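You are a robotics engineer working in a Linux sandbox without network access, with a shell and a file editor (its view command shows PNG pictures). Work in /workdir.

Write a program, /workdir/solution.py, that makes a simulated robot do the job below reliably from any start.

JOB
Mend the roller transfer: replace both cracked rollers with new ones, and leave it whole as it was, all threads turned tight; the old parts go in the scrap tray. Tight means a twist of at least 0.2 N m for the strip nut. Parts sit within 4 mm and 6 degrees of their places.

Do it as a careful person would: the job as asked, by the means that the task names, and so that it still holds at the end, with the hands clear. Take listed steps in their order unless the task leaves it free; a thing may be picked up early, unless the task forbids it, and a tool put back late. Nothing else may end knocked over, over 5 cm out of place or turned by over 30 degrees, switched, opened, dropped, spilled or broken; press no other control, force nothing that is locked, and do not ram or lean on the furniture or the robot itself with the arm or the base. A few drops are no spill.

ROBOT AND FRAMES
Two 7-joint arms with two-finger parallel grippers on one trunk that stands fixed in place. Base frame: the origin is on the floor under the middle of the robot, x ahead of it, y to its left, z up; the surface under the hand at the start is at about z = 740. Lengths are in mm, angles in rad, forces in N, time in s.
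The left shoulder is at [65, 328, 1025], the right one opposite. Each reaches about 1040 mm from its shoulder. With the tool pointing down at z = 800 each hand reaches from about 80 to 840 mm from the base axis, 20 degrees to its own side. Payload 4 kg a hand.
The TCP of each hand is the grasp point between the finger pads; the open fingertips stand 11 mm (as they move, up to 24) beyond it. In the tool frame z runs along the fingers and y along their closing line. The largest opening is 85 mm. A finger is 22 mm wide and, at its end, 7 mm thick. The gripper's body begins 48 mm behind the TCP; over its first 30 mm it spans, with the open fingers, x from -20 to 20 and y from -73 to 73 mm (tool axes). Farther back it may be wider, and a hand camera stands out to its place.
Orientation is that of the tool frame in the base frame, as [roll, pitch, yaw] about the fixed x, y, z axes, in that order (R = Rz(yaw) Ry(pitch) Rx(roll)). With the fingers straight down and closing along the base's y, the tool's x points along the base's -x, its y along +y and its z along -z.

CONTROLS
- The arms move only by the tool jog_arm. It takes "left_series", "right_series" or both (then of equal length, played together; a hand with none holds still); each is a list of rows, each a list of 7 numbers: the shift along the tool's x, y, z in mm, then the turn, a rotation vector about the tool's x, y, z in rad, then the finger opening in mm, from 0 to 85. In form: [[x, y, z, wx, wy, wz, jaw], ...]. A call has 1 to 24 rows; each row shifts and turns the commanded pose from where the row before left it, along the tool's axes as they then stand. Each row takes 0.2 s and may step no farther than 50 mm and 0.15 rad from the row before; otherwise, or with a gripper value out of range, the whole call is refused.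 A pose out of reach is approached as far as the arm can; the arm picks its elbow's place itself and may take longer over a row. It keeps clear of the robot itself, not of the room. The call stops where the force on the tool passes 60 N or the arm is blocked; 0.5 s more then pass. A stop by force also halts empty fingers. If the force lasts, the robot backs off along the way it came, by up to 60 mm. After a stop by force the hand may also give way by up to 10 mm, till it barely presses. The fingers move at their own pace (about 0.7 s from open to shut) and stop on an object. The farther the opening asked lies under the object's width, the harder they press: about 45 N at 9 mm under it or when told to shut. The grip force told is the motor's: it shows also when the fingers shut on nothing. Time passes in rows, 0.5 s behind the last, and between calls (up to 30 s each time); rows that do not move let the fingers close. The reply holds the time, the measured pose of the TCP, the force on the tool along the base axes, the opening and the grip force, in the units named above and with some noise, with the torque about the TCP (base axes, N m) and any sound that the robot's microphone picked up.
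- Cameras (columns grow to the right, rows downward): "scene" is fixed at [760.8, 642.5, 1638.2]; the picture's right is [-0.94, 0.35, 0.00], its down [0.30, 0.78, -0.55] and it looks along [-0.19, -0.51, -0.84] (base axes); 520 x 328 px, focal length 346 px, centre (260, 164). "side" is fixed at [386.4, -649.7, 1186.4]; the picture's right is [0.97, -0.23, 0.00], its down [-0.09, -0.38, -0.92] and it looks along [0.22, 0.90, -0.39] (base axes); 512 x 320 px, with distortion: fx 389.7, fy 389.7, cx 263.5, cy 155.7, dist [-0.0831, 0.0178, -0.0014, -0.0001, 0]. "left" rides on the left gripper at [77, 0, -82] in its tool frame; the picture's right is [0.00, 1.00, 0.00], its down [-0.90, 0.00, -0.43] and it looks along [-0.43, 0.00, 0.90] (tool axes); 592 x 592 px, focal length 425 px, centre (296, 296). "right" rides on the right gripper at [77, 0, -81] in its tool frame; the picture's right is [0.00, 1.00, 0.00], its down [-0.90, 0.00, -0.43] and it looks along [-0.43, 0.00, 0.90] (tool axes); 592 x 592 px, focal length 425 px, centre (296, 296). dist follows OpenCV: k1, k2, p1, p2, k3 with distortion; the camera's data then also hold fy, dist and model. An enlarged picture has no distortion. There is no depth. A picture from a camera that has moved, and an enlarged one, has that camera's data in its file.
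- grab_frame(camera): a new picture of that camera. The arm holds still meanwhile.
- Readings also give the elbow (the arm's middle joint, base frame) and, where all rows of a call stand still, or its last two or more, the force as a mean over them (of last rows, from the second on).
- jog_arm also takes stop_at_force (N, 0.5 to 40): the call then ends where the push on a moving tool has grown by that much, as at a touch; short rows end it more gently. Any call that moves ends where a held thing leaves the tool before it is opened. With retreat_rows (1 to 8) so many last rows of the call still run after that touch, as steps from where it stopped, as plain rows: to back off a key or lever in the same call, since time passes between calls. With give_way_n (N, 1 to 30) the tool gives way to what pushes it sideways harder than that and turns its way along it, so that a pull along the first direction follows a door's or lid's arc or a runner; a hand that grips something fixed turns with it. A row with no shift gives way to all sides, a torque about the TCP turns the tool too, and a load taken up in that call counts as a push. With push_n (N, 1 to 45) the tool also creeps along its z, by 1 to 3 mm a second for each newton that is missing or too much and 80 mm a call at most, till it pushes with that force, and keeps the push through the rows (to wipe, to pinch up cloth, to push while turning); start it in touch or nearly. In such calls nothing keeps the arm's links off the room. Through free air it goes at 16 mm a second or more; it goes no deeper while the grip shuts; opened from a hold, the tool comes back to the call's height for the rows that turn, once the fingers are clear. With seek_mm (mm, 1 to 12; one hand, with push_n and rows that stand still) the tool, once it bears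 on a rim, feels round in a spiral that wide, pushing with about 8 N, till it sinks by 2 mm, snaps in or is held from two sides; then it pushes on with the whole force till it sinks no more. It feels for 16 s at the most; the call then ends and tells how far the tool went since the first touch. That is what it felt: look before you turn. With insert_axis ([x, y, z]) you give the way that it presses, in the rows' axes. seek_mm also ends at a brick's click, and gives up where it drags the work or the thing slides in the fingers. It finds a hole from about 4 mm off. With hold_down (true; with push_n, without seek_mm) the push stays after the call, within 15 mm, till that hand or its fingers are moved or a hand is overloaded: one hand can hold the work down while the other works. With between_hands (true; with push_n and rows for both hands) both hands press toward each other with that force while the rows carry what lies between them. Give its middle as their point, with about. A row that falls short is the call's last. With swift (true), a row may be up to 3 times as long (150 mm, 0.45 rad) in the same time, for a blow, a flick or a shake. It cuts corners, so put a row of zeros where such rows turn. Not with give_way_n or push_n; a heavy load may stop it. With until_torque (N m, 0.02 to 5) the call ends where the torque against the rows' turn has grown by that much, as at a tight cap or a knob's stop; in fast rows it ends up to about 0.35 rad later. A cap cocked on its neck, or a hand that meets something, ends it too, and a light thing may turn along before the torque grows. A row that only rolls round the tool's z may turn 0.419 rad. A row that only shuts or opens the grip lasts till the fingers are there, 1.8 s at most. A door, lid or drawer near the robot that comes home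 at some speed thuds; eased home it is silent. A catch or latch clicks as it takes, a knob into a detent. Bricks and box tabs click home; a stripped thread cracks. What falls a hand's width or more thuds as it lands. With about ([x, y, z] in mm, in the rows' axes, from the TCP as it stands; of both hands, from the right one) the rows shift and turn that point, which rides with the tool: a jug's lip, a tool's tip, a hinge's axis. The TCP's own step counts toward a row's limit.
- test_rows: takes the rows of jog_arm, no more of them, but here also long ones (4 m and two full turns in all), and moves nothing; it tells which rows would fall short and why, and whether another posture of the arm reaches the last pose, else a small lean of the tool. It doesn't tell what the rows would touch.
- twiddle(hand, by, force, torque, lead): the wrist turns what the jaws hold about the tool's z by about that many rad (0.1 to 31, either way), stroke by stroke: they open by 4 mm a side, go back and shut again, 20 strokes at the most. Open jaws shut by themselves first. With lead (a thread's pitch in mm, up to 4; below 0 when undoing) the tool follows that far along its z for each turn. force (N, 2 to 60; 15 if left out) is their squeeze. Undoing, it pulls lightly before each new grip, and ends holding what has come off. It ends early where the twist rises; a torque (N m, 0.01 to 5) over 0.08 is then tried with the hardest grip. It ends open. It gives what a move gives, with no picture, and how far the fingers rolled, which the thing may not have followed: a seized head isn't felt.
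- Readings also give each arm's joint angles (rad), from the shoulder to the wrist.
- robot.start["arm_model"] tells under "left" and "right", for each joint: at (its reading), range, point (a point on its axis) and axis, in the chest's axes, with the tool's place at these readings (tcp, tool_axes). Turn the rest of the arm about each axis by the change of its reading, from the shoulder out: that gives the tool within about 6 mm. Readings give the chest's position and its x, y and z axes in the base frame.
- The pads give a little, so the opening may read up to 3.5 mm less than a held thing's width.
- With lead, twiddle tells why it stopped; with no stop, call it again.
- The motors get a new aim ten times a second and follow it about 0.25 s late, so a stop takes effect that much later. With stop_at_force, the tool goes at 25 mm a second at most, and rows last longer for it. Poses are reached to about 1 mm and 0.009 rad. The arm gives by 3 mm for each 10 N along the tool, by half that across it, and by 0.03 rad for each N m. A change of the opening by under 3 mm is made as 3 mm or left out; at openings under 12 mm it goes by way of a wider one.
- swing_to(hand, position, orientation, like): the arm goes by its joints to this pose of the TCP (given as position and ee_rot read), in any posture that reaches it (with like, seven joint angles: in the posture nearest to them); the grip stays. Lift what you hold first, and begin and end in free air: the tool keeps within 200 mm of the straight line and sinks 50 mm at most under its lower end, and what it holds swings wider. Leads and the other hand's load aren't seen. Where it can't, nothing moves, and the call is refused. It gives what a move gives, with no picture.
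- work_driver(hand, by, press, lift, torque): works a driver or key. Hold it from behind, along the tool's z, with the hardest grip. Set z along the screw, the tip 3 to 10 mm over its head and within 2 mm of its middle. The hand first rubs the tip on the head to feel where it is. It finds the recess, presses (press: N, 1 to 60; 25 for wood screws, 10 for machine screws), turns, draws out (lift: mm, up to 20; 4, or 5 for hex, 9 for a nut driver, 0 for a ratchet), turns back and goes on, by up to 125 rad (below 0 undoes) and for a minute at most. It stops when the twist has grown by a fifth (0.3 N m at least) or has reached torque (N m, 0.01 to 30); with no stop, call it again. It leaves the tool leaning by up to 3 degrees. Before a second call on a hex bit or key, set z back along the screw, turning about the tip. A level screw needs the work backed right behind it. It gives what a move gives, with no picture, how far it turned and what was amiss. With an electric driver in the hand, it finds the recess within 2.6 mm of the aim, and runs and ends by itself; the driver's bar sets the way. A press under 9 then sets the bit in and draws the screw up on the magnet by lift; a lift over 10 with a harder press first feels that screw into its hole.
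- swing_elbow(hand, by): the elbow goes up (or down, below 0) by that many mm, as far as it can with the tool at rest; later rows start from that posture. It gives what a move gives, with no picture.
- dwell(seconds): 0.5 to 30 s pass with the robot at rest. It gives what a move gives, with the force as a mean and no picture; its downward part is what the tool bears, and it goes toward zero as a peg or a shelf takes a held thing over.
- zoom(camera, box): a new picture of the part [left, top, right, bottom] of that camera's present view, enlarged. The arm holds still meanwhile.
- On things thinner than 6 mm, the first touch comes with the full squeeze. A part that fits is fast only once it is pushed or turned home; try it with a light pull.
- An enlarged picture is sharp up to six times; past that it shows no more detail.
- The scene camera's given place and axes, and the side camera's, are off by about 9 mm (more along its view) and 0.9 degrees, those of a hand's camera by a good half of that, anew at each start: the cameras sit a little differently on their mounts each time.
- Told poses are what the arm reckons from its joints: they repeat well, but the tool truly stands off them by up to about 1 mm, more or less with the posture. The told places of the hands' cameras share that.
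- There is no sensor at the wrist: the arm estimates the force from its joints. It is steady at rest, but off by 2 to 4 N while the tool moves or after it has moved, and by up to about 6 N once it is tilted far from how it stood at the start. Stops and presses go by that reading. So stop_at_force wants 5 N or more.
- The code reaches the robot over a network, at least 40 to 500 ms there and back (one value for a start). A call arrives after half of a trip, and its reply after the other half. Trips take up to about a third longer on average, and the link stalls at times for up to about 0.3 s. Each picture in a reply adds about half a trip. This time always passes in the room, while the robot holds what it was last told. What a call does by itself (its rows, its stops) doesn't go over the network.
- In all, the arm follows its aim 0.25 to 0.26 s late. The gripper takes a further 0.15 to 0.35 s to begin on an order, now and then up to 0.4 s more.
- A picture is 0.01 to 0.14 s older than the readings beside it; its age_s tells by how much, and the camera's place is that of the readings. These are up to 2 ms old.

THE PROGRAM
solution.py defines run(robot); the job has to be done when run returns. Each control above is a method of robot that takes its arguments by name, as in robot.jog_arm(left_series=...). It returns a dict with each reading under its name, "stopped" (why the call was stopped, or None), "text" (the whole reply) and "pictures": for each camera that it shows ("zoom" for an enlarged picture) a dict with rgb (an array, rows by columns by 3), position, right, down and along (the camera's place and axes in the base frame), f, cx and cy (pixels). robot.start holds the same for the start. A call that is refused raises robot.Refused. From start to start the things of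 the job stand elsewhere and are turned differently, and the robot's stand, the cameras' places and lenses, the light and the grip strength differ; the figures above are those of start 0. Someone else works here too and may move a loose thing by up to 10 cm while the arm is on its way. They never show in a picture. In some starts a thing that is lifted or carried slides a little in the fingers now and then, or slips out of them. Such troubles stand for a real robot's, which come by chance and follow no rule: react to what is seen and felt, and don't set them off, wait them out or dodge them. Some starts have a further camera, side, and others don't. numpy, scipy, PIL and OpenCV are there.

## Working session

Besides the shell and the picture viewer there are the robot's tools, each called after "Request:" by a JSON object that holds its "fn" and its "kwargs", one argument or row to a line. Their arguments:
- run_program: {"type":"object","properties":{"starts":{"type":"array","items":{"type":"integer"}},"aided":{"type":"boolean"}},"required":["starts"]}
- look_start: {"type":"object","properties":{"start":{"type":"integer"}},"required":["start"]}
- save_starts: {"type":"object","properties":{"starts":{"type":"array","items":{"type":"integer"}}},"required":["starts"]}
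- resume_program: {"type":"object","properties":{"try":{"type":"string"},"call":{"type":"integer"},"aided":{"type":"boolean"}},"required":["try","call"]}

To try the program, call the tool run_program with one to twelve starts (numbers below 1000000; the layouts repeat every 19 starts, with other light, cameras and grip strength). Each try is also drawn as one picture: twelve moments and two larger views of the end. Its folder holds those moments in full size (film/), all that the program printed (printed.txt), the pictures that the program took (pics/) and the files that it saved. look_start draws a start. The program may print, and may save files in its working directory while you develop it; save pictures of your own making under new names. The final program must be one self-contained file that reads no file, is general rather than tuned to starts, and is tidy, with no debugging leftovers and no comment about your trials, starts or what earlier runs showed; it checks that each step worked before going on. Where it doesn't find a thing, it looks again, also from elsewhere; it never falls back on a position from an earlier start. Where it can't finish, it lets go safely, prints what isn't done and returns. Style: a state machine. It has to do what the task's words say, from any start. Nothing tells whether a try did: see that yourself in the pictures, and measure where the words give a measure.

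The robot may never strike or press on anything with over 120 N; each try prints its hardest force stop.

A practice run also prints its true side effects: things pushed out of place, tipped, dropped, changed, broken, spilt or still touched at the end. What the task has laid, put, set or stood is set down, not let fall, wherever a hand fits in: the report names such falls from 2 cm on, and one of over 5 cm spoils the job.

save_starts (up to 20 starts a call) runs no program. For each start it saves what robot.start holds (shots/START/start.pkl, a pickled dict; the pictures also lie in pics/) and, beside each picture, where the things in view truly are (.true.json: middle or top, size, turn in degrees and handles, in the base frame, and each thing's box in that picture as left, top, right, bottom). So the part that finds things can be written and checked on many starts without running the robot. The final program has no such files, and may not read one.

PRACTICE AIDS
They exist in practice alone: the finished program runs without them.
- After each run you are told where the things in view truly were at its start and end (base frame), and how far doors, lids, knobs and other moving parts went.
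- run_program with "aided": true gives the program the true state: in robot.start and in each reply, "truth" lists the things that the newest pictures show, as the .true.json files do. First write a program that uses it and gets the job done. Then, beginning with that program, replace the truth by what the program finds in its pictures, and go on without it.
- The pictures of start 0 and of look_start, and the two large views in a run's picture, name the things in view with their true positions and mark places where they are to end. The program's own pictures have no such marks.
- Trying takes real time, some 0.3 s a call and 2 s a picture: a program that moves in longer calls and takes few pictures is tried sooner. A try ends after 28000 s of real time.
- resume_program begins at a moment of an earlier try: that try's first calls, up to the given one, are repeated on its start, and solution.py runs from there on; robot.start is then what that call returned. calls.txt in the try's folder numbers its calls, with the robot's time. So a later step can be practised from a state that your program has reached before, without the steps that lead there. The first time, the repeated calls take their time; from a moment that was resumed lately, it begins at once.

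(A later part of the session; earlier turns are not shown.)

View /workdir/v/t.png

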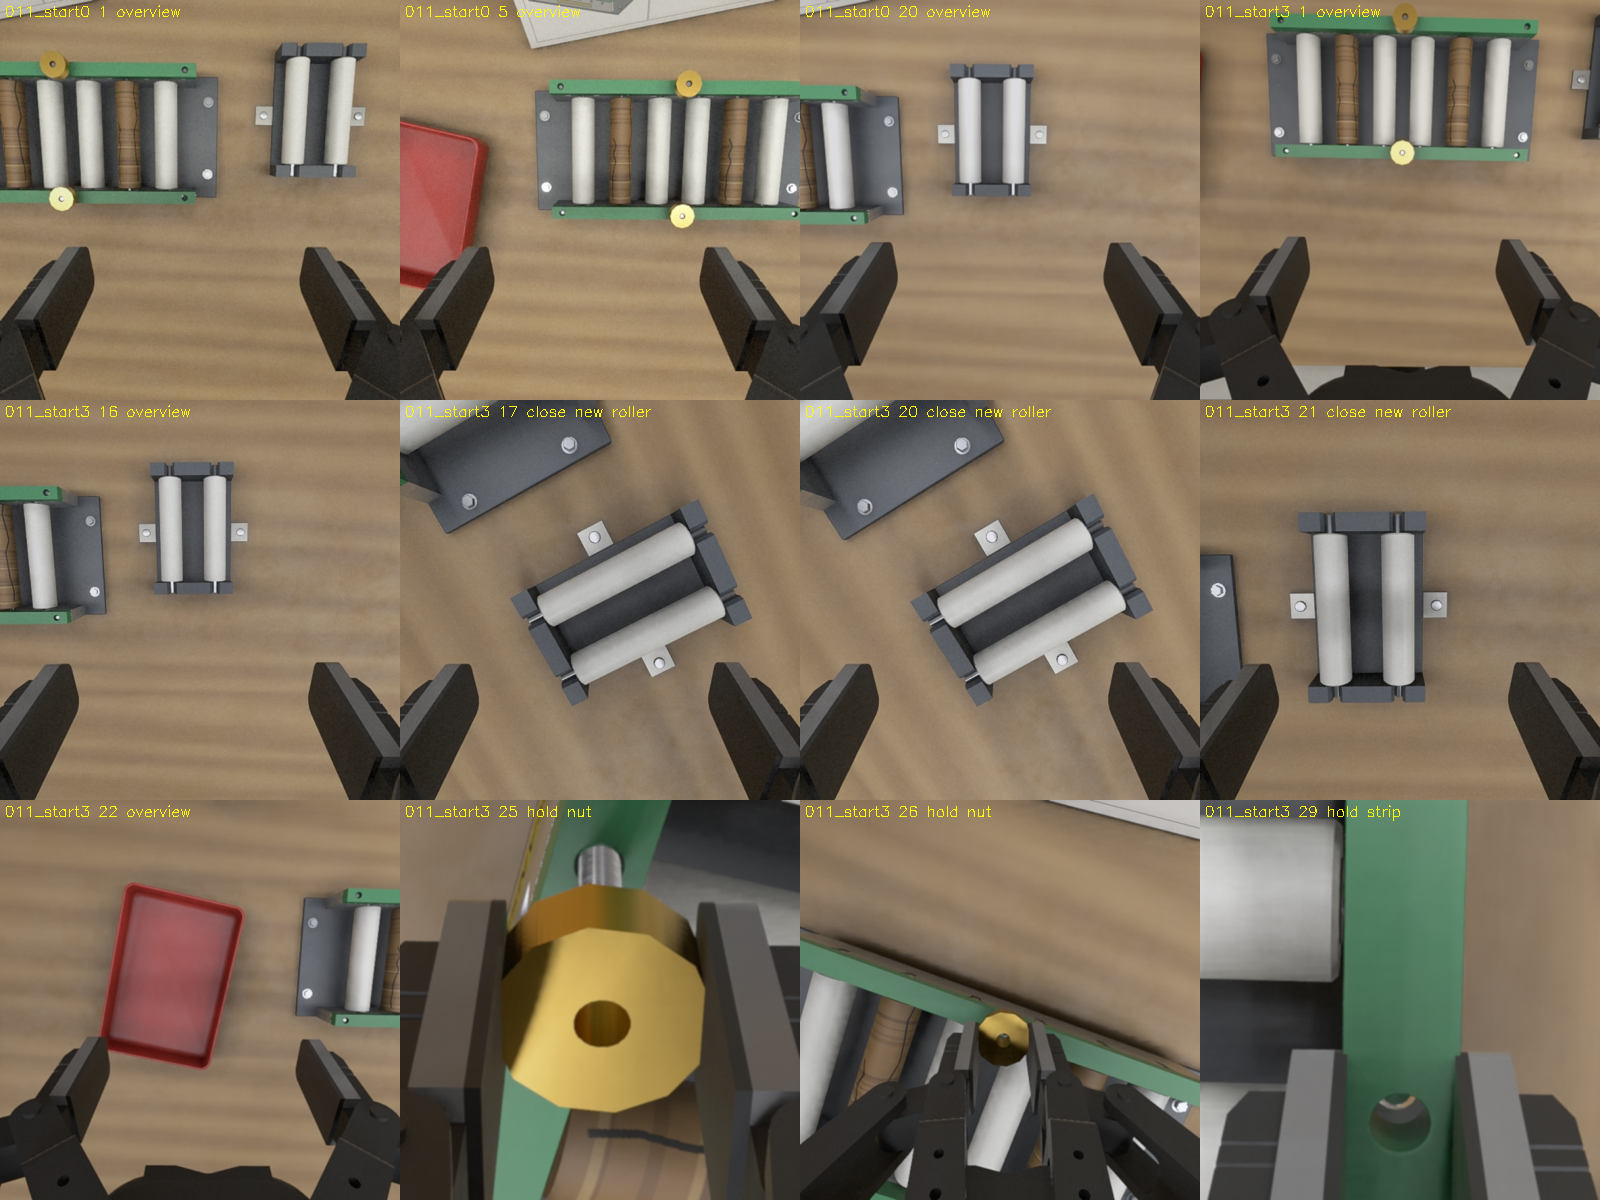

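```bash
cd /workdir && wc -l src/*.py dev/*.py && cat build.sh && cat src/a_base.py src/b_view.py
```

```text
  117 src/a_base.py
  147 src/b_view.py
  157 src/c_fit.py
  113 src/d_parts.py
  208 src/e_arm.py
  486 src/f_job.py
   67 dev/debug.py
   23 dev/kin.py
   59 dev/lib0.py
  133 dev/lib1.py
    8 dev/mont.py
   32 dev/off.py
   30 dev/t_cal.py
   23 dev/vis0.py
   87 dev/vis1.py
 1690 total
#!/bin/bash
# build.sh [debug [extra.py]]
cd /workdir
cat src/a_base.py src/b_view.py src/c_fit.py src/d_parts.py src/e_arm.py src/f_job.py > /tmp/sol.py
if [ "$1" = debug ]; then cat dev/debug.py >> /tmp/sol.py; fi
if [ -n "$2" ]; then cat "$2" >> /tmp/sol.py; fi
python3 -m py_compile /tmp/sol.py && cp /tmp/sol.py solution.py && wc -l solution.py
python3 -m pyflakes solution.py 2>/dev/null
"""Mends the roller transfer.

The nuts and the guide strips come off and are laid on the table, the cracked
rollers go into the scrap tray, new ones go from the rack into their slots, and
the strips and nuts go back on. Everything is found with the hand cameras, which
are first calibrated on the transfer itself. Lengths are in mm, angles in rad.
"""
from collections import namedtuple

import cv2
import numpy as np
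from scipy.spatial.transform import Rotation

UP = np.array([0., 0., 1.])
DOWN = np.diag([1., -1., -1.])      # axes of a tool that points down, camera ahead
TABLE_GUESS = 740.

# The transfer, in its own axes: origin on the table under its middle, x along the rollers.
STRIP_X = 69.
SLOTS_Y = (110., 66., 22., -22., -66., -110.)
ROLLER_Z, STRIP_Z, NUT_Z, STUD_TOP = 37., 52., 65.5, 71.
THREAD_LEAD, THREAD_TURNS = 1., 6.3

# The robot.
OPEN = 85.
FINGER_REACH, FINGER_HALF = 24., 11.
WRIST_LENGTH, ARM_REACH = 310., 712.
HOME_JOINTS = [-0.4, 0.1, 0., 1.9, 0., 1.1, 0.]


class Trouble(Exception):
    """A step has not worked, and its state has to be tried again."""


# ---------------------------------------------------------------- geometry

def rot(vector):
    return cv2.Rodrigues(np.array(vector, float))[0]


def rotvec(matrix):
    return Rotation.from_matrix(matrix).as_rotvec()


def unit(v):
    return v / (np.linalg.norm(v, axis=-1, keepdims=True) + 1e-12)


def wrap(angle, period=2 * np.pi):
    return (angle + period / 2) % period - period / 2


def spacing(a, b):
    """The distance between two points, seen from above."""
    return float(np.hypot(a[0] - b[0], a[1] - b[1]))


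class Pose:
    """A place p and axes R (as columns)."""

    def __init__(self, p, axes=np.eye(3)):
        self.p, self.R = np.array(p, float), np.array(axes, float)

    def __matmul__(self, other):
        return Pose(self.at(other.p), self.R @ other.R)

    def inverse(self):
        return Pose(-self.R.T @ self.p, self.R.T)

    def at(self, local):
        return np.asarray(local, float) @ self.R.T + self.p

    def local(self, points):
        return (np.asarray(points, float) - self.p) @ self.R

    def moved(self, shift):
        return Pose(self.p + shift, self.R)

    def raised(self, by):
        return self.moved(UP * by)

    def at_height(self, z):
        return self.raised(z - self.p[2])

    def nudged(self, twist):
        """Shifted and turned along its own axes."""
        return self @ Pose(twist[:3], rot(twist[3:]))

    def turned(self, angle, about=None):
        """Turned about a plumb line."""
        about = self.p if about is None else about
        turn = rot(UP * angle)
        return Pose(about + turn @ (self.p - about), turn @ self.R)

    def twist_to(self, other):
        step = self.inverse() @ other
        return np.r_[step.p, rotvec(step.R)]

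    @property
    def yaw(self):
        return float(np.arctan2(self.R[1, 0], self.R[0, 0]))


def level(p, yaw=0.):
    return Pose(p, rot(UP * yaw))


def tool_axes(yaw, lean):
    """Fingers down and the camera toward yaw; a lean swings the wrist the other way."""
    return rot(UP * yaw) @ rot([0, -lean, 0]) @ DOWN


def tool_yaw(axes):
    return float(np.arctan2(axes[0, 1], -axes[1, 1]))


CAMERA_MOUNT = Pose([77., 0., -81.8], rot([0, -0.4452, 0]) @ rot(UP * np.pi / 2))


# ---------------------------------------------------------------- pictures

def told_camera(picture):
    u, _, vt = np.linalg.svd(np.stack([picture[k] for k in ('right', 'down', 'along')], 1))
    return Pose(picture['position'], u @ vt)


def tints(rgb):
    """How red and how yellow colours are, whatever their brightness."""
    r, g, b = np.moveaxis(np.log(rgb + 6), -1, 0)
    return r - g, g - b


def is_colour(name, rgb):
    red, yellow = tints(rgb)
    if name == 'green':
        return (red < -0.2) & (yellow > 0.05)
    if name == 'red':
        return (red > 0.55) & (yellow < 0.3)
    if name == 'brass':
        return (red > -0.08) & (yellow - red > 0.22) & (yellow > 0.33)
    if name == 'brown':
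        return (red > 0.26) & (red < 0.55) & (yellow > 0.27) & (yellow - red < 0.22)
    if name == 'wood':
        return (red > 0.08) & (red < 0.4) & (yellow > 0.08) & (yellow - red < 0.18)
    return (abs(red) < 0.1) & (abs(yellow) < 0.12) & (rgb[..., 2] > 95)


# Mixes of red, green and blue that are brighter on a thing of that colour than beside it.
CONTRAST = {'green': (-0.7, 1., -0.3), 'red': (1., -1.3, 0.), 'white': (0., 0., 1.)}


class View:
    """A picture from a hand's camera, and where the hand was."""

    def __init__(self, picture, tool, mount, width, gain):
        self.f, self.centre = picture['f'], np.array([picture['cx'], picture['cy']], float)
        self.detail = np.sqrt(self.f / 425)
        self.rgb = cv2.GaussianBlur(picture['rgb'].astype(np.float32), (0, 0), 0.6 * self.detail)
        self.rgb *= gain
        self.tool, self.camera, self.width = tool, tool @ mount, width

    def project(self, points):
        local = self.camera.local(points)
        return self.centre + self.f * local[..., :2] / np.maximum(local[..., 2:], 1e-3)

    def ray(self, pixel):
        """The way from the camera to what a pixel shows, for each mm of depth."""
        return self.camera.R @ np.r_[(np.array(pixel) - self.centre) / self.f, 1]

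    def sample(self, pixels):
        at = (pixels - 0.5).astype(np.float32).reshape(len(pixels), -1, 2)
        rgb = cv2.remap(self.rgb, at, None, cv2.INTER_LINEAR, borderMode=cv2.BORDER_REPLICATE)
        return rgb.reshape(*pixels.shape[:-1], 3)

    def sees(self, points):
        """Which points lie in the picture and not behind the gripper."""
        pixels = self.project(points)
        seen = ((pixels > 3) & (pixels < np.array(self.rgb.shape[1::-1]) - 3)).all(-1)
        half = self.width / 2
        tip = np.interp(self.width, [26, 40, 60, 85], [24, 22.6, 18.9, 11])
        boxes = [([-12, half, tip - 40], [12, half + 9, tip + 1]),
                 ([-15, half + 3, -50], [15, half + 20, tip - 13]),
                 ([-20, half + 3, -60], [20, half + 35, tip - 44]),
                 ([-38, 0, -200], [20, 75, -49])]
        for mirror in ([1, 1, 1], [1, -1, 1]):
            eye = self.tool.local(self.camera.p) * mirror
            way = self.tool.local(points) * mirror - eye + 1e-9
            for low, high in boxes:
                a, b = (low - eye) / way, (high - eye) / way
                seen &= np.minimum(a, b).max(-1).clip(0) >= np.maximum(a, b).min(-1).clip(None, 1)
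        return seen

    def colours(self, points):
        return self.sample(self.project(points))

    def find_edges(self, contrast, points, along, outward, span):
        """For each point of a model, the nearest clear edge across it: pixel, normal, strength."""
        pixels = self.project(points)
        tangent = unit(self.project(points + 0.2 * along) - pixels)
        normal = np.stack([tangent[:, 1], -tangent[:, 0]], 1)
        normal *= np.sign(((self.project(points + 0.2 * outward) - pixels) * normal).sum(1))[:, None]
        step = 0.5 * self.detail
        count = int(np.ceil(span / 0.5)) + 3
        across = np.arange(-count, count + 1) * step
        profile = sum(self.sample(pixels[:, None] + across[:, None] * normal[:, None]
                                  + aside * self.detail * tangent[:, None])
                      for aside in (-1.2, 0., 1.2)) / 3
        fall = profile[:, :-4] - profile[:, 4:]
        if contrast in CONTRAST:
            fall = fall @ CONTRAST[contrast]
        else:
            shade = (profile[:, :-4] + profile[:, 4:]).mean(-1) / 2
            fall = np.linalg.norm(fall, axis=-1) * 6 / np.sqrt(shade + 20)
        peaks = (fall[:, 1:-1] >= fall[:, :-2]) & (fall[:, 1:-1] > fall[:, 2:])
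        heights = np.where(peaks, fall[:, 1:-1], 0)
        best = np.argmax(heights / (1 + (across[3:-3] / (span * self.detail)) ** 2), 1)
        rows = np.arange(len(points))
        a, b, c = (fall[rows, best + i] for i in range(3))
        offset = across[best + 3] + step * np.clip(0.5 * (a - c) / np.minimum(a - 2 * b + c, -1e-6), -1, 1)
        return pixels + offset[:, None] * normal, normal, heights[rows, best]


class Plan:
    """What a view shows of a level plane round an origin, as a map seen from above."""

    CELL = 2.

    def __init__(self, view, origin, radius):
        self.origin = origin
        self.points = origin.at(self.grid(radius))
        self.rgb, self.seen = view.colours(self.points), view.sees(self.points)

    @classmethod
    def grid(cls, radius):
        count = int(np.ceil(radius / cls.CELL))
        line = np.arange(-count, count + 1) * cls.CELL
        return np.stack(np.broadcast_arrays(line[:, None], line[None], 0.), -1)

    def mask(self, colour):
        return is_colour(colour, self.rgb) & self.seen

    def share(self, mask, boxes, yaw):
        """For each cell, the share of the mask under boxes (x, y, half length, half width) laid there."""
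        radius = max(np.hypot(abs(x) + a, abs(y) + b) for x, y, a, b in boxes)
        local = self.grid(radius) @ rot(UP * (yaw - self.origin.yaw))
        kernel = np.max([((np.array([a, b]) - abs(local[..., :2] - [x, y])) / self.CELL + 0.5).clip(0, 1).prod(-1)
                         for x, y, a, b in boxes], 0).astype(np.float32)
        return cv2.filter2D(mask.astype(np.float32), -1, kernel / kernel.sum(), borderType=cv2.BORDER_CONSTANT)

    def matches(self, colour, inside, outside, least=0.4):
        """Poses where the colour fills one set of boxes and leaves the other free, best first."""
        mask = self.mask(colour)
        if not mask.any():
            return []
        yaws = self.origin.yaw + np.radians(np.arange(-90, 90, 3))
        scores = np.array([self.share(mask, inside, yaw) - 0.6 * self.share(mask, outside, yaw) for yaw in yaws])
        best, turn = scores.max(0), scores.argmax(0)
        found = []
        while best.max() > least and len(found) < 8:
            cell = np.unravel_index(best.argmax(), best.shape)
            found.append(level(self.points[cell], yaws[turn[cell]]))
            _, _, length, width = inside[0]
            best[(abs(found[-1].local(self.points)[..., :2]) < [1.5 * length, 1.6 * width + 3]).all(-1)] = 0
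        return found
```

```bash
cd /workdir && cat src/c_fit.py src/d_parts.py
```

```text
# ---------------------------------------------------------------- models and their fit
# A model gives, for an eye in the thing's own axes, the edges that show from there:
# an array of (point, direction along the edge, direction out of the thing).

def straight(start, end, outward, count):
    start, end = np.array(start, float), np.array(end, float)
    points = start + (np.arange(count)[:, None] + 0.5) / count * (end - start)
    return np.stack(np.broadcast_arrays(points, unit(end - start), np.array(outward, float)), 1)


def circle(centre, radius, count, flats=None):
    """A ring about z, round or with flats; a radius below zero makes it a hole's."""
    angles = (np.arange(count) + 0.5) * 2 * np.pi / count
    aside = wrap(angles, 2 * np.pi / flats) if flats else np.zeros(count)
    outward = np.stack([np.cos(angles - aside), np.sin(angles - aside), np.zeros(count)], 1)
    along = np.cross(UP, outward)
    return np.stack([centre + radius * (outward + np.tan(aside)[:, None] * along), along, outward], 1)


def rectangle(length, width, z, corner, counts):
    return np.concatenate(
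        [straight([corner - length, s * width, z], [length - corner, s * width, z], [0, s, 0], counts[0]) for s in (1, -1)]
        + [straight([s * length, corner - width, z], [s * length, width - corner, z], [s, 0, 0], counts[1]) for s in (1, -1)])


def placed(pose, edges):
    edges = edges @ pose.R.T
    edges[:, 0] += pose.p
    return edges


def cylinder(eye, radius, low, high, counts, ends=True, flats=None):
    """The outline of a cylinder about z and the rims of its side; with ends, all round the nearer end."""
    edges = []
    if np.hypot(*eye[:2]) > 1.2 * radius:
        spread = np.arccos(radius / np.hypot(*eye[:2]))
        for angle in np.arctan2(eye[1], eye[0]) + np.array([-spread, spread]):
            outward = np.array([np.cos(angle), np.sin(angle), 0])
            edges.append(straight(radius * outward + UP * low, radius * outward + UP * high, outward, counts[0]))
    for z, sign in ((low, -1), (high, 1)):
        rim = circle(UP * z, radius, counts[1], flats)
        facing = (unit(eye - rim[:, 0]) * rim[:, 2]).sum(1) > 0.1
        rim[facing, 2] = UP * sign
        edges.append(rim if ends and sign * (eye[2] - z) > 0 else rim[facing])
    return np.concatenate(edges)


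def strip_model(eye):
    return np.concatenate([rectangle(145, 7, 6, 2, (72, 6)), circle([0, 0, 6], -3.3, 20)]
                          + [circle([x, 0, 6], -3.3, 12) for x in (-133, 133)])


def tipped_strip_model(eye):
    return rectangle(145, 6, 7, 2, (48, 8))


def transfer_model(eye):
    strip = strip_model(eye)
    strip = strip[abs(strip[:, 0, 0]) > 22]
    return np.concatenate([placed(level([x, 0, STRIP_Z], np.pi / 2), strip) for x in (-STRIP_X, STRIP_X)])


def roller_model(eye):
    lying = Pose([0, 0, 0], rot([0, np.pi / 2, 0]))
    return placed(lying, cylinder(lying.local(eye), 13, -59.5, 59.5, (24, 36), ends=False))


def nut_model(eye):
    edges = [cylinder(eye, 12.56, -2.5, 7.5, (1, 48), flats=12)]
    if abs(eye[2]) > 0.3 * np.linalg.norm(eye):
        edges.append(circle(UP * 7.5 * np.sign(eye[2]), -3.2, 20))
    if eye[2] < 0.3 * np.linalg.norm(eye):
        edges.append(cylinder(eye, 7, -7.5, -2.5, (2, 24)))
    return np.concatenate(edges)


def tray_model(eye):
    return rectangle(100, 70, 40, 18, (24, 16))


Fit = namedtuple('Fit', 'pose support')


def twist_rows(pose, points, slopes):
    return np.hstack([slopes @ pose.R, np.cross(points - pose.p, slopes) @ pose.R])


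def compare(view, pose, model, contrast, span):
    """How far a model's edges lie from the picture's, how that changes as they move, and their weights."""
    edges = placed(pose, model(pose.local(view.camera.p)))
    edges = edges[view.sees(edges[:, 0])]
    if not len(edges):
        return np.zeros((0, 3)), np.zeros((0, 3)), np.zeros(0), np.zeros(0)
    points = edges[:, 0]
    found, normal, strength = view.find_edges(contrast, points, edges[:, 1], edges[:, 2], span)

    def misses(shift):
        return ((view.project(points + shift) - found) * normal).sum(1) / view.detail

    slopes = np.stack([misses(0.05 * axis) - misses(-0.05 * axis) for axis in np.eye(3)], 1) / 0.1
    return points, slopes, misses(0.), np.clip(strength / 4 - 1, 0, 1)


def robust_step(rows, misses, weights, strayed, sigma, span):
    """The change that best removes the misses, heeding outliers little and staying near the guess."""
    sigma = np.array(sigma, float)
    step = np.zeros(len(sigma))
    for scale in span / np.array([1, 2, 3, 4, 4]):
        weighted = rows.T * (4 * weights / (1 + ((misses + rows @ step) / scale) ** 2) ** 2)
        step = -np.linalg.solve(weighted @ rows + np.diag(sigma ** -2), weighted @ misses + strayed / sigma ** 2)
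    return step


def fit(views, guess, model, contrast, sigma, spans=(16, 10, 6, 3, 2, 2)):
    """Moves a model onto its edges; the support is the share of them that were found."""
    pose, support = guess, 0.
    for span in spans:
        points, slopes, misses, weights = map(np.concatenate, zip(
            *[compare(view, pose, model, contrast, span) for view in views]))
        if len(points) < 20:
            return Fit(guess, 0.)
        rows = twist_rows(pose, points, slopes)
        step = robust_step(rows, misses, weights, guess.twist_to(pose), sigma, span)
        pose = pose.nudged(step)
        support = float(np.mean(weights * (abs(misses + rows @ step) < 1.2)))
    return Fit(pose, support)


def best_fit(views, guesses, model, contrast, sigma, good=0.93):
    """The fit with the most support, from several guesses; a good one ends the search."""
    best = Fit(guesses[0], 0.)
    for guess in guesses:
        best = max(best, fit(views, guess, model, contrast, sigma), key=lambda found: found.support)
        if best.support >= good:
            break
    return best


def fit_mount(views, transfer, mount):
    """Finds a camera's place on its hand together with the transfer's, from views of the transfer."""
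    sigma = [10, 10, 10, 1e-4, 1e-4, 0.03, 4, 4, 8, 0.01, 0.01, 0.01]
    guess, support = transfer, 0.
    for span in (16, 12, 8, 4, 3, 2, 2):
        blocks = []
        for view in views:
            view.camera = view.tool @ mount
            points, slopes, misses, weights = compare(view, transfer, transfer_model, 'green', span)
            rows = np.hstack([twist_rows(transfer, points, slopes), -twist_rows(view.camera, points, slopes)])
            blocks.append((rows, misses, weights))
        rows, misses, weights = map(np.concatenate, zip(*blocks))
        strayed = np.r_[guess.twist_to(transfer), CAMERA_MOUNT.twist_to(mount)]
        step = robust_step(rows, misses, weights, strayed, sigma, span)
        transfer, mount = transfer.nudged(step[:6]), mount.nudged(step[6:])
        support = float(np.mean(weights * (abs(misses + rows @ step) < 1.2)))
    return Fit(level(transfer.p, transfer.yaw), support), mount


# ---------------------------------------------------------------- the parts, and finding them in a view

# width: across the grip; opening: of the fingers round it; rest: its middle over what it lies on;
# tip: how far under its middle the fingertips should go.
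Kind = namedtuple('Kind', 'name colour model width opening rest tip')
NUT = Kind('nut', 'brass', nut_model, 25., 38., 7.5, 4.)
STRIP = Kind('strip', 'green', strip_model, 14., 28., 6., 4.)
NEW_ROLLER = Kind('new roller', 'white', roller_model, 26., 37., 13., 6.)
OLD_ROLLER = Kind('cracked roller', 'brown', roller_model, 26., 37., 13., 6.)


class Part:
    """A part and its seat in the transfer. Its state is 'seated', 'loose' or 'done'."""

    def __init__(self, kind, seat, state):
        self.kind, self.seat, self.state = kind, seat, state
        self.pose = None        # where it was last known to be
        self.felt_seat = None   # where its seat was felt to be as it came off

    def __str__(self):
        return f'{self.kind.name} (x {self.seat.p[0]:+.0f}, y {self.seat.p[1]:+.0f})'


def grasp(kind, lean):
    """The tool's pose in the axes of a part that it holds, the fingers clear of what the part lies on."""
    axes = tool_axes(0, lean)
    tip = min(kind.tip, kind.rest - 2 - FINGER_HALF * abs(np.sin(lean)))
    return Pose(axes[:, 2] * (tip / np.cos(lean) - FINGER_REACH), axes)


def slide_to_height(view, pose, z):
    """The pose at another height that shows in the same place of the picture."""
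    way = pose.p - view.camera.p
    return pose.moved(way * (z - pose.p[2]) / way[2])


def spot_nuts(view, table):
    """Where brass of a nut's size shows."""
    mask = cv2.morphologyEx(is_colour('brass', view.rgb).astype(np.uint8), cv2.MORPH_OPEN, np.ones((3, 3)))
    _, _, stats, centres = cv2.connectedComponentsWithStats(mask)
    found = []
    for area, centre in zip(stats[1:, cv2.CC_STAT_AREA], centres[1:]):
        ray = view.ray(centre + 0.5)
        depth = (table + NUT.rest - view.camera.p[2]) / ray[2]
        if depth > 0 and 120 < area * (depth / view.f) ** 2 < 2500:
            found.append(level(view.camera.p + depth * ray))
    return found


def spot_bars(view, kind, near, radius):
    """Where something of a strip's or a roller's colour and shape shows."""
    length, width = (143., 6.) if kind is STRIP else (58., 10.)
    beside = [(0, s * (kind.width / 2 + 10), length, 3) for s in (1, -1)]
    beyond = [(s * (length + 14), 0, 10, width + 6) for s in (1, -1)]
    return Plan(view, level(near), radius).matches(kind.colour, [(0, 0, length, width)], beside + beyond)


def spot(view, kind, table, near, radius):
    """Rough poses of parts of a kind, as if they lay on the table, the nearest first."""
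    if kind is NUT:
        found = spot_nuts(view, table)
    else:
        found = spot_bars(view, kind, [near[0], near[1], table + 13], radius)
    return sorted(found, key=lambda pose: spacing(pose.p, near))


def measure_lying(view, kind, guess, table):
    """Fits a part near a rough pose, on the table or on something that stands there."""
    heights = [guess.p[2]] + [table + kind.rest + z for z in (0, 15, 32, 50)]
    guesses = [slide_to_height(view, guess, z) for z in heights]
    if kind is NUT:
        return best_fit([view], [pose.turned(yaw) for pose in guesses for yaw in (0, 0.26)],
                        nut_model, None, [8, 8, 12, 0.02, 0.02, 0.2])
    roll = 0.02 if kind is STRIP else 1e-4
    return best_fit([view], guesses, kind.model, kind.colour, [8, 8, 12, roll, 0.08, 0.08])


def find_transfer(view, near):
    """The transfer, known by its two green strips."""
    top = STRIP_Z + STRIP.rest
    plan = Plan(view, level([near[0], near[1], TABLE_GUESS + top]), 320)
    strips = [(x, 0, 6, 145) for x in (-STRIP_X, STRIP_X)]
    beside = [(x + aside, 0, 8, 145) for x in (-STRIP_X, STRIP_X) for aside in (-21, 21)]
    for guess in plan.matches('green', strips, beside, least=0.55):
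        found = fit([view], guess.raised(-top), transfer_model, 'green', [10, 10, 12, 1e-4, 1e-4, 0.05])
        if found.support > 0.7:
            return level(found.pose.p, wrap(found.pose.yaw, np.pi))
    return None


def measure_tray(view, guess):
    found = fit([view], guess, tray_model, 'red', [15, 15, 1, 1e-4, 1e-4, 0.1])
    return level(found.pose.p, found.pose.yaw) if found.support > 0.6 else None


def find_tray(view, near, table):
    plan = Plan(view, level([near[0], near[1], table + 40]), 320)
    round_it = [(0, y, 100, 8) for y in (-82, 82)] + [(x, 0, 8, 70) for x in (-112, 112)]
    for guess in plan.matches('red', [(0, 0, 98, 68)], round_it, least=0.3):
        return guess.raised(-40)
    return None


def slot_colour(view, seat):
    """'white' or 'brown' for the roller in a slot, None if it shows none."""
    points = seat.at([[x, y, 12] for x in range(-50, 51, 4) for y in (-4, 0, 4)])
    rgb = view.colours(points)[view.sees(points)]
    for colour, test in (('white', 'white'), ('brown', 'wood')):
        if len(rgb) > 20 and is_colour(test, rgb).mean() > 0.5:
            return colour
    return None
```

```bash
cd /workdir && cat src/e_arm.py
```

```text
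# ---------------------------------------------------------------- an arm

class Arm:
    """One arm with its camera. The readings are shared by both arms."""

    def __init__(self, robot, side, readings):
        self.robot, self.side, self.readings = robot, side, readings
        base = robot.start['arm_model'][side]['point'][0]
        self.shoulder = np.array(robot.start['chest position']) + [base[0], base[1], 0]
        self.aim, self.jaw = self.pose, OPEN
        self.at_home = False
        self.part, self.hold = None, None   # what it holds, and that part's pose in the tool's axes
        self.transfer = None                # the transfer's pose as this arm measures it
        self.mount, self.gain = CAMERA_MOUNT, np.ones(3, np.float32)
        self.camera_offset = told_camera(robot.start['pictures'][side]).p - self.pose.at(CAMERA_MOUNT.p)

    # --- readings

    def read(self, name):
        return self.readings[f'{self.side}_{name}']

    @property
    def pose(self):
        return Pose(self.read('position'), Rotation.from_euler('xyz', self.read('ee_rot')).as_matrix())

    def grips(self, kind):
        return abs(self.read('width') - kind.width) < 4

    # --- reach

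    def heading(self, point):
        return float(np.arctan2(point[1] - self.shoulder[1], point[0] - self.shoulder[0]))

    def stretch(self, tool):
        return float(np.linalg.norm(tool.at([0, 0, -WRIST_LENGTH]) - self.shoulder))

    def reaches(self, tool):
        return self.stretch(tool) < ARM_REACH

    def drawn_in(self, tool):
        """The pose, brought toward the shoulder as far as it takes to reach it."""
        while not self.reaches(tool):
            way = self.shoulder - tool.at([0, 0, -WRIST_LENGTH])
            tool = tool.moved(5 * unit(way * [1, 1, 0]))
        return tool

    def facing(self, pose):
        """Of the two ways round to take a long part, the one with the camera away from the shoulder."""
        return pose if np.cos(pose.yaw - self.heading(pose.p)) >= 0 else pose.turned(np.pi)

    def lean_for(self, kind, poses, least=0.):
        """The least lean with which the hand holds a part at all these poses; None if there is none."""
        for lean in np.arange(least, 0.66, 0.05):
            if all(self.reaches(pose @ grasp(kind, lean)) for pose in poses):
                return float(lean)
        return None

    # --- motion

    def call(self, control, **arguments):
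        reply = getattr(self.robot, control)(**arguments)
        self.readings.update(reply)
        return reply

    def swing_home(self):
        """Goes aside, into the posture that leaves the wrist most room to turn."""
        outward = 0.4 * np.sign(self.shoulder[1])
        home = Pose(self.shoulder + rot(UP * outward) @ [320, 0, 20], tool_axes(outward, 0))
        if not self.at_home:
            self.call('swing_to', hand=self.side, position=home.p.tolist(), like=HOME_JOINTS,
                      orientation=Rotation.from_matrix(home.R).as_euler('xyz').tolist())
            self.aim, self.at_home = self.pose, True

    def play(self, steps, **options):
        """Runs steps of (pose, opening); tells whether they were stopped."""
        self.at_home = False
        for first in range(0, len(steps), 24):
            rows = []
            for pose, self.jaw in steps[first:first + 24]:
                twist = self.aim.twist_to(pose)
                twist = np.r_[twist[:3].round(1), twist[3:].round(3)]
                rows.append([*twist.tolist(), float(self.jaw)])
                self.aim = self.aim.nudged(twist)
            stopped = self.call('jog_arm', **{f'{self.side}_series': rows}, **options)['stopped']
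            if stopped:
                self.aim = self.pose
            if self.part and not self.grips(self.part.kind):
                part = self.forget()
                raise Trouble(f'the {part} has slipped out of the fingers')
            if stopped:
                return True
        return False

    def line(self, start, goal, step=45., turn=0.14):
        """Poses along a straight line; the wrist turns the way round that keeps it in its range."""
        yaws = [self.heading(end.p) + wrap(tool_yaw(end.R) - self.heading(end.p)) for end in (start, goal)]
        tilts = [rot(-UP * yaw) @ end.R for yaw, end in zip(yaws, (start, goal))]
        tilting = rotvec(tilts[1] @ tilts[0].T)
        count = int(max(np.linalg.norm(goal.p - start.p) / step,
                        np.hypot(yaws[1] - yaws[0], np.linalg.norm(tilting)) / turn)) + 1
        return [Pose(start.p + t * (goal.p - start.p),
                     rot(UP * (yaws[0] + t * (yaws[1] - yaws[0]))) @ rot(t * tilting) @ tilts[0])
                for t in np.arange(1, count + 1) / count]

    def move(self, *goals, jaw=None, step=45.):
        """Goes through free air, with a pause at each corner."""
        poses = []
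        for goal in goals:
            poses += poses[-1:] + self.line(poses[-1] if poses else self.aim, goal, step)
        stopped = self.play([(pose, self.jaw if jaw is None else jaw) for pose in poses])
        if stopped or np.linalg.norm(self.pose.p - self.aim.p) > 8:
            self.aim = self.pose
            raise Trouble(f'the {self.side} hand did not get where it was sent')

    def travel(self, goal, clear, jaw=None):
        """Goes to a pose, crossing with the TCP no lower than clear."""
        corners = [end.at_height(clear) for end in (self.aim, goal) if end.p[2] < clear - 1]
        self.move(*corners, goal, jaw=jaw)

    def settle(self, goal):
        """Closes in on a pose more finely than one move does."""
        self.move(goal)
        for _ in range(4):
            miss = self.pose.twist_to(goal)
            if np.linalg.norm(miss[:2]) < 0.3 and np.linalg.norm(miss[3:]) < 0.004:
                break
            self.move(self.aim.nudged(0.7 * miss))
        self.aim = self.pose

    def feel(self, rise, force=7.):
        """Goes straight down (or up) slowly; tells whether it met something."""
        goal = self.aim.raised(rise)
        for _ in range(3):
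            before = self.pose.p[2]
            steps = [(pose, self.jaw) for pose in self.line(self.aim, goal, 3.)]
            if not self.play(steps, stop_at_force=force):
                return False
            if abs(self.pose.p[2] - before) < 1 or abs(self.pose.p[2] - goal.p[2]) < 6:
                break
        return True

    def spin(self, start, about, angle, step):
        """Poses that follow a nut on its thread."""
        count = int(abs(angle) / step) + 1
        return [start.turned(angle * t, about).raised(THREAD_LEAD * angle * t / (2 * np.pi))
                for t in np.arange(1, count + 1) / count]

    # --- the grip

    def set_jaw(self, opening):
        self.play([(self.aim, opening)])

    def forget(self):
        """Notes where the held part is as the hand parts with it."""
        part, self.part = self.part, None
        pose = self.pose @ self.hold
        part.pose = level(pose.p, pose.yaw)
        return part

    def tool_for(self, pose):
        """The tool's pose that puts the held part at this one."""
        return pose @ self.hold.inverse()

    # --- pictures

    def view_of(self, picture):
        tool = told_camera(picture).moved(-self.camera_offset) @ CAMERA_MOUNT.inverse()
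        return View(picture, tool, self.mount, self.read('width'), self.gain)

    def look(self):
        return self.view_of(self.robot.grab_frame(camera=self.side)['pictures'][self.side])

    def zoom(self, view, point, radius):
        """An enlarged picture of what lies round a point of the present view."""
        size = view.rgb.shape[0]
        half = int(np.clip(radius * view.f / view.camera.local(point)[2], size / 12, size / 3))
        u, v = np.clip(view.project(point), half, size - half).astype(int).tolist()
        reply = self.robot.zoom(camera=self.side, box=[u - half, v - half, u + half, v + half])
        return self.view_of(reply['pictures']['zoom'])

    def viewpoint(self, point, distance, yaw, lean):
        """A pose that shows a point over the fingers, a little above the picture's middle."""
        axes = tool_axes(yaw, lean)
        return self.drawn_in(Pose(point - axes @ self.mount.at(distance * unit(np.array([0, -0.15, 1]))), axes))

    def measure_hold(self):
        """Sees how the held part sits in the fingers; tells whether it could."""
        kind, view = self.part.kind, self.look()
        expected = view.tool @ self.hold
        shifts = [(x, 0, z, 0, pitch, 0) for pitch in (0, 0.15, -0.15) for x in (0, 4, -4, 9, -9) for z in (0, -4)]
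        guesses = [expected.nudged(shift) for shift in shifts]
        if kind is NUT:
            guesses = [pose.turned(yaw) for pose in guesses for yaw in (0, 0.26)]
        sigma = [5, 0.7, 3, 1e-4, 0.1, 0.2 if kind is NUT else 0.01]
        found = best_fit([view], guesses, kind.model, kind.colour, sigma, good=0.85)
        if found.support < 0.5:
            return False
        if kind in (NUT, STRIP):
            view = self.zoom(view, found.pose.at([0 if kind is NUT else 14, 0, 3]), 24)
            sigma = [2, 0.7, 2, 1e-4, 0.05, 0.1] if kind is NUT else [2, 0.7, 2, 1e-4, 1e-3, 1e-3]
            closer = fit([view], found.pose, kind.model, kind.colour, sigma, (10, 6, 3, 2, 2))
            found = closer if closer.support > 0.5 else found
        if kind is NUT:
            found = Fit(found.pose.nudged([0, 0, 0, 0, 0, -expected.twist_to(found.pose)[5]]), found.support)
        self.hold = view.tool.inverse() @ found.pose
        return True
```

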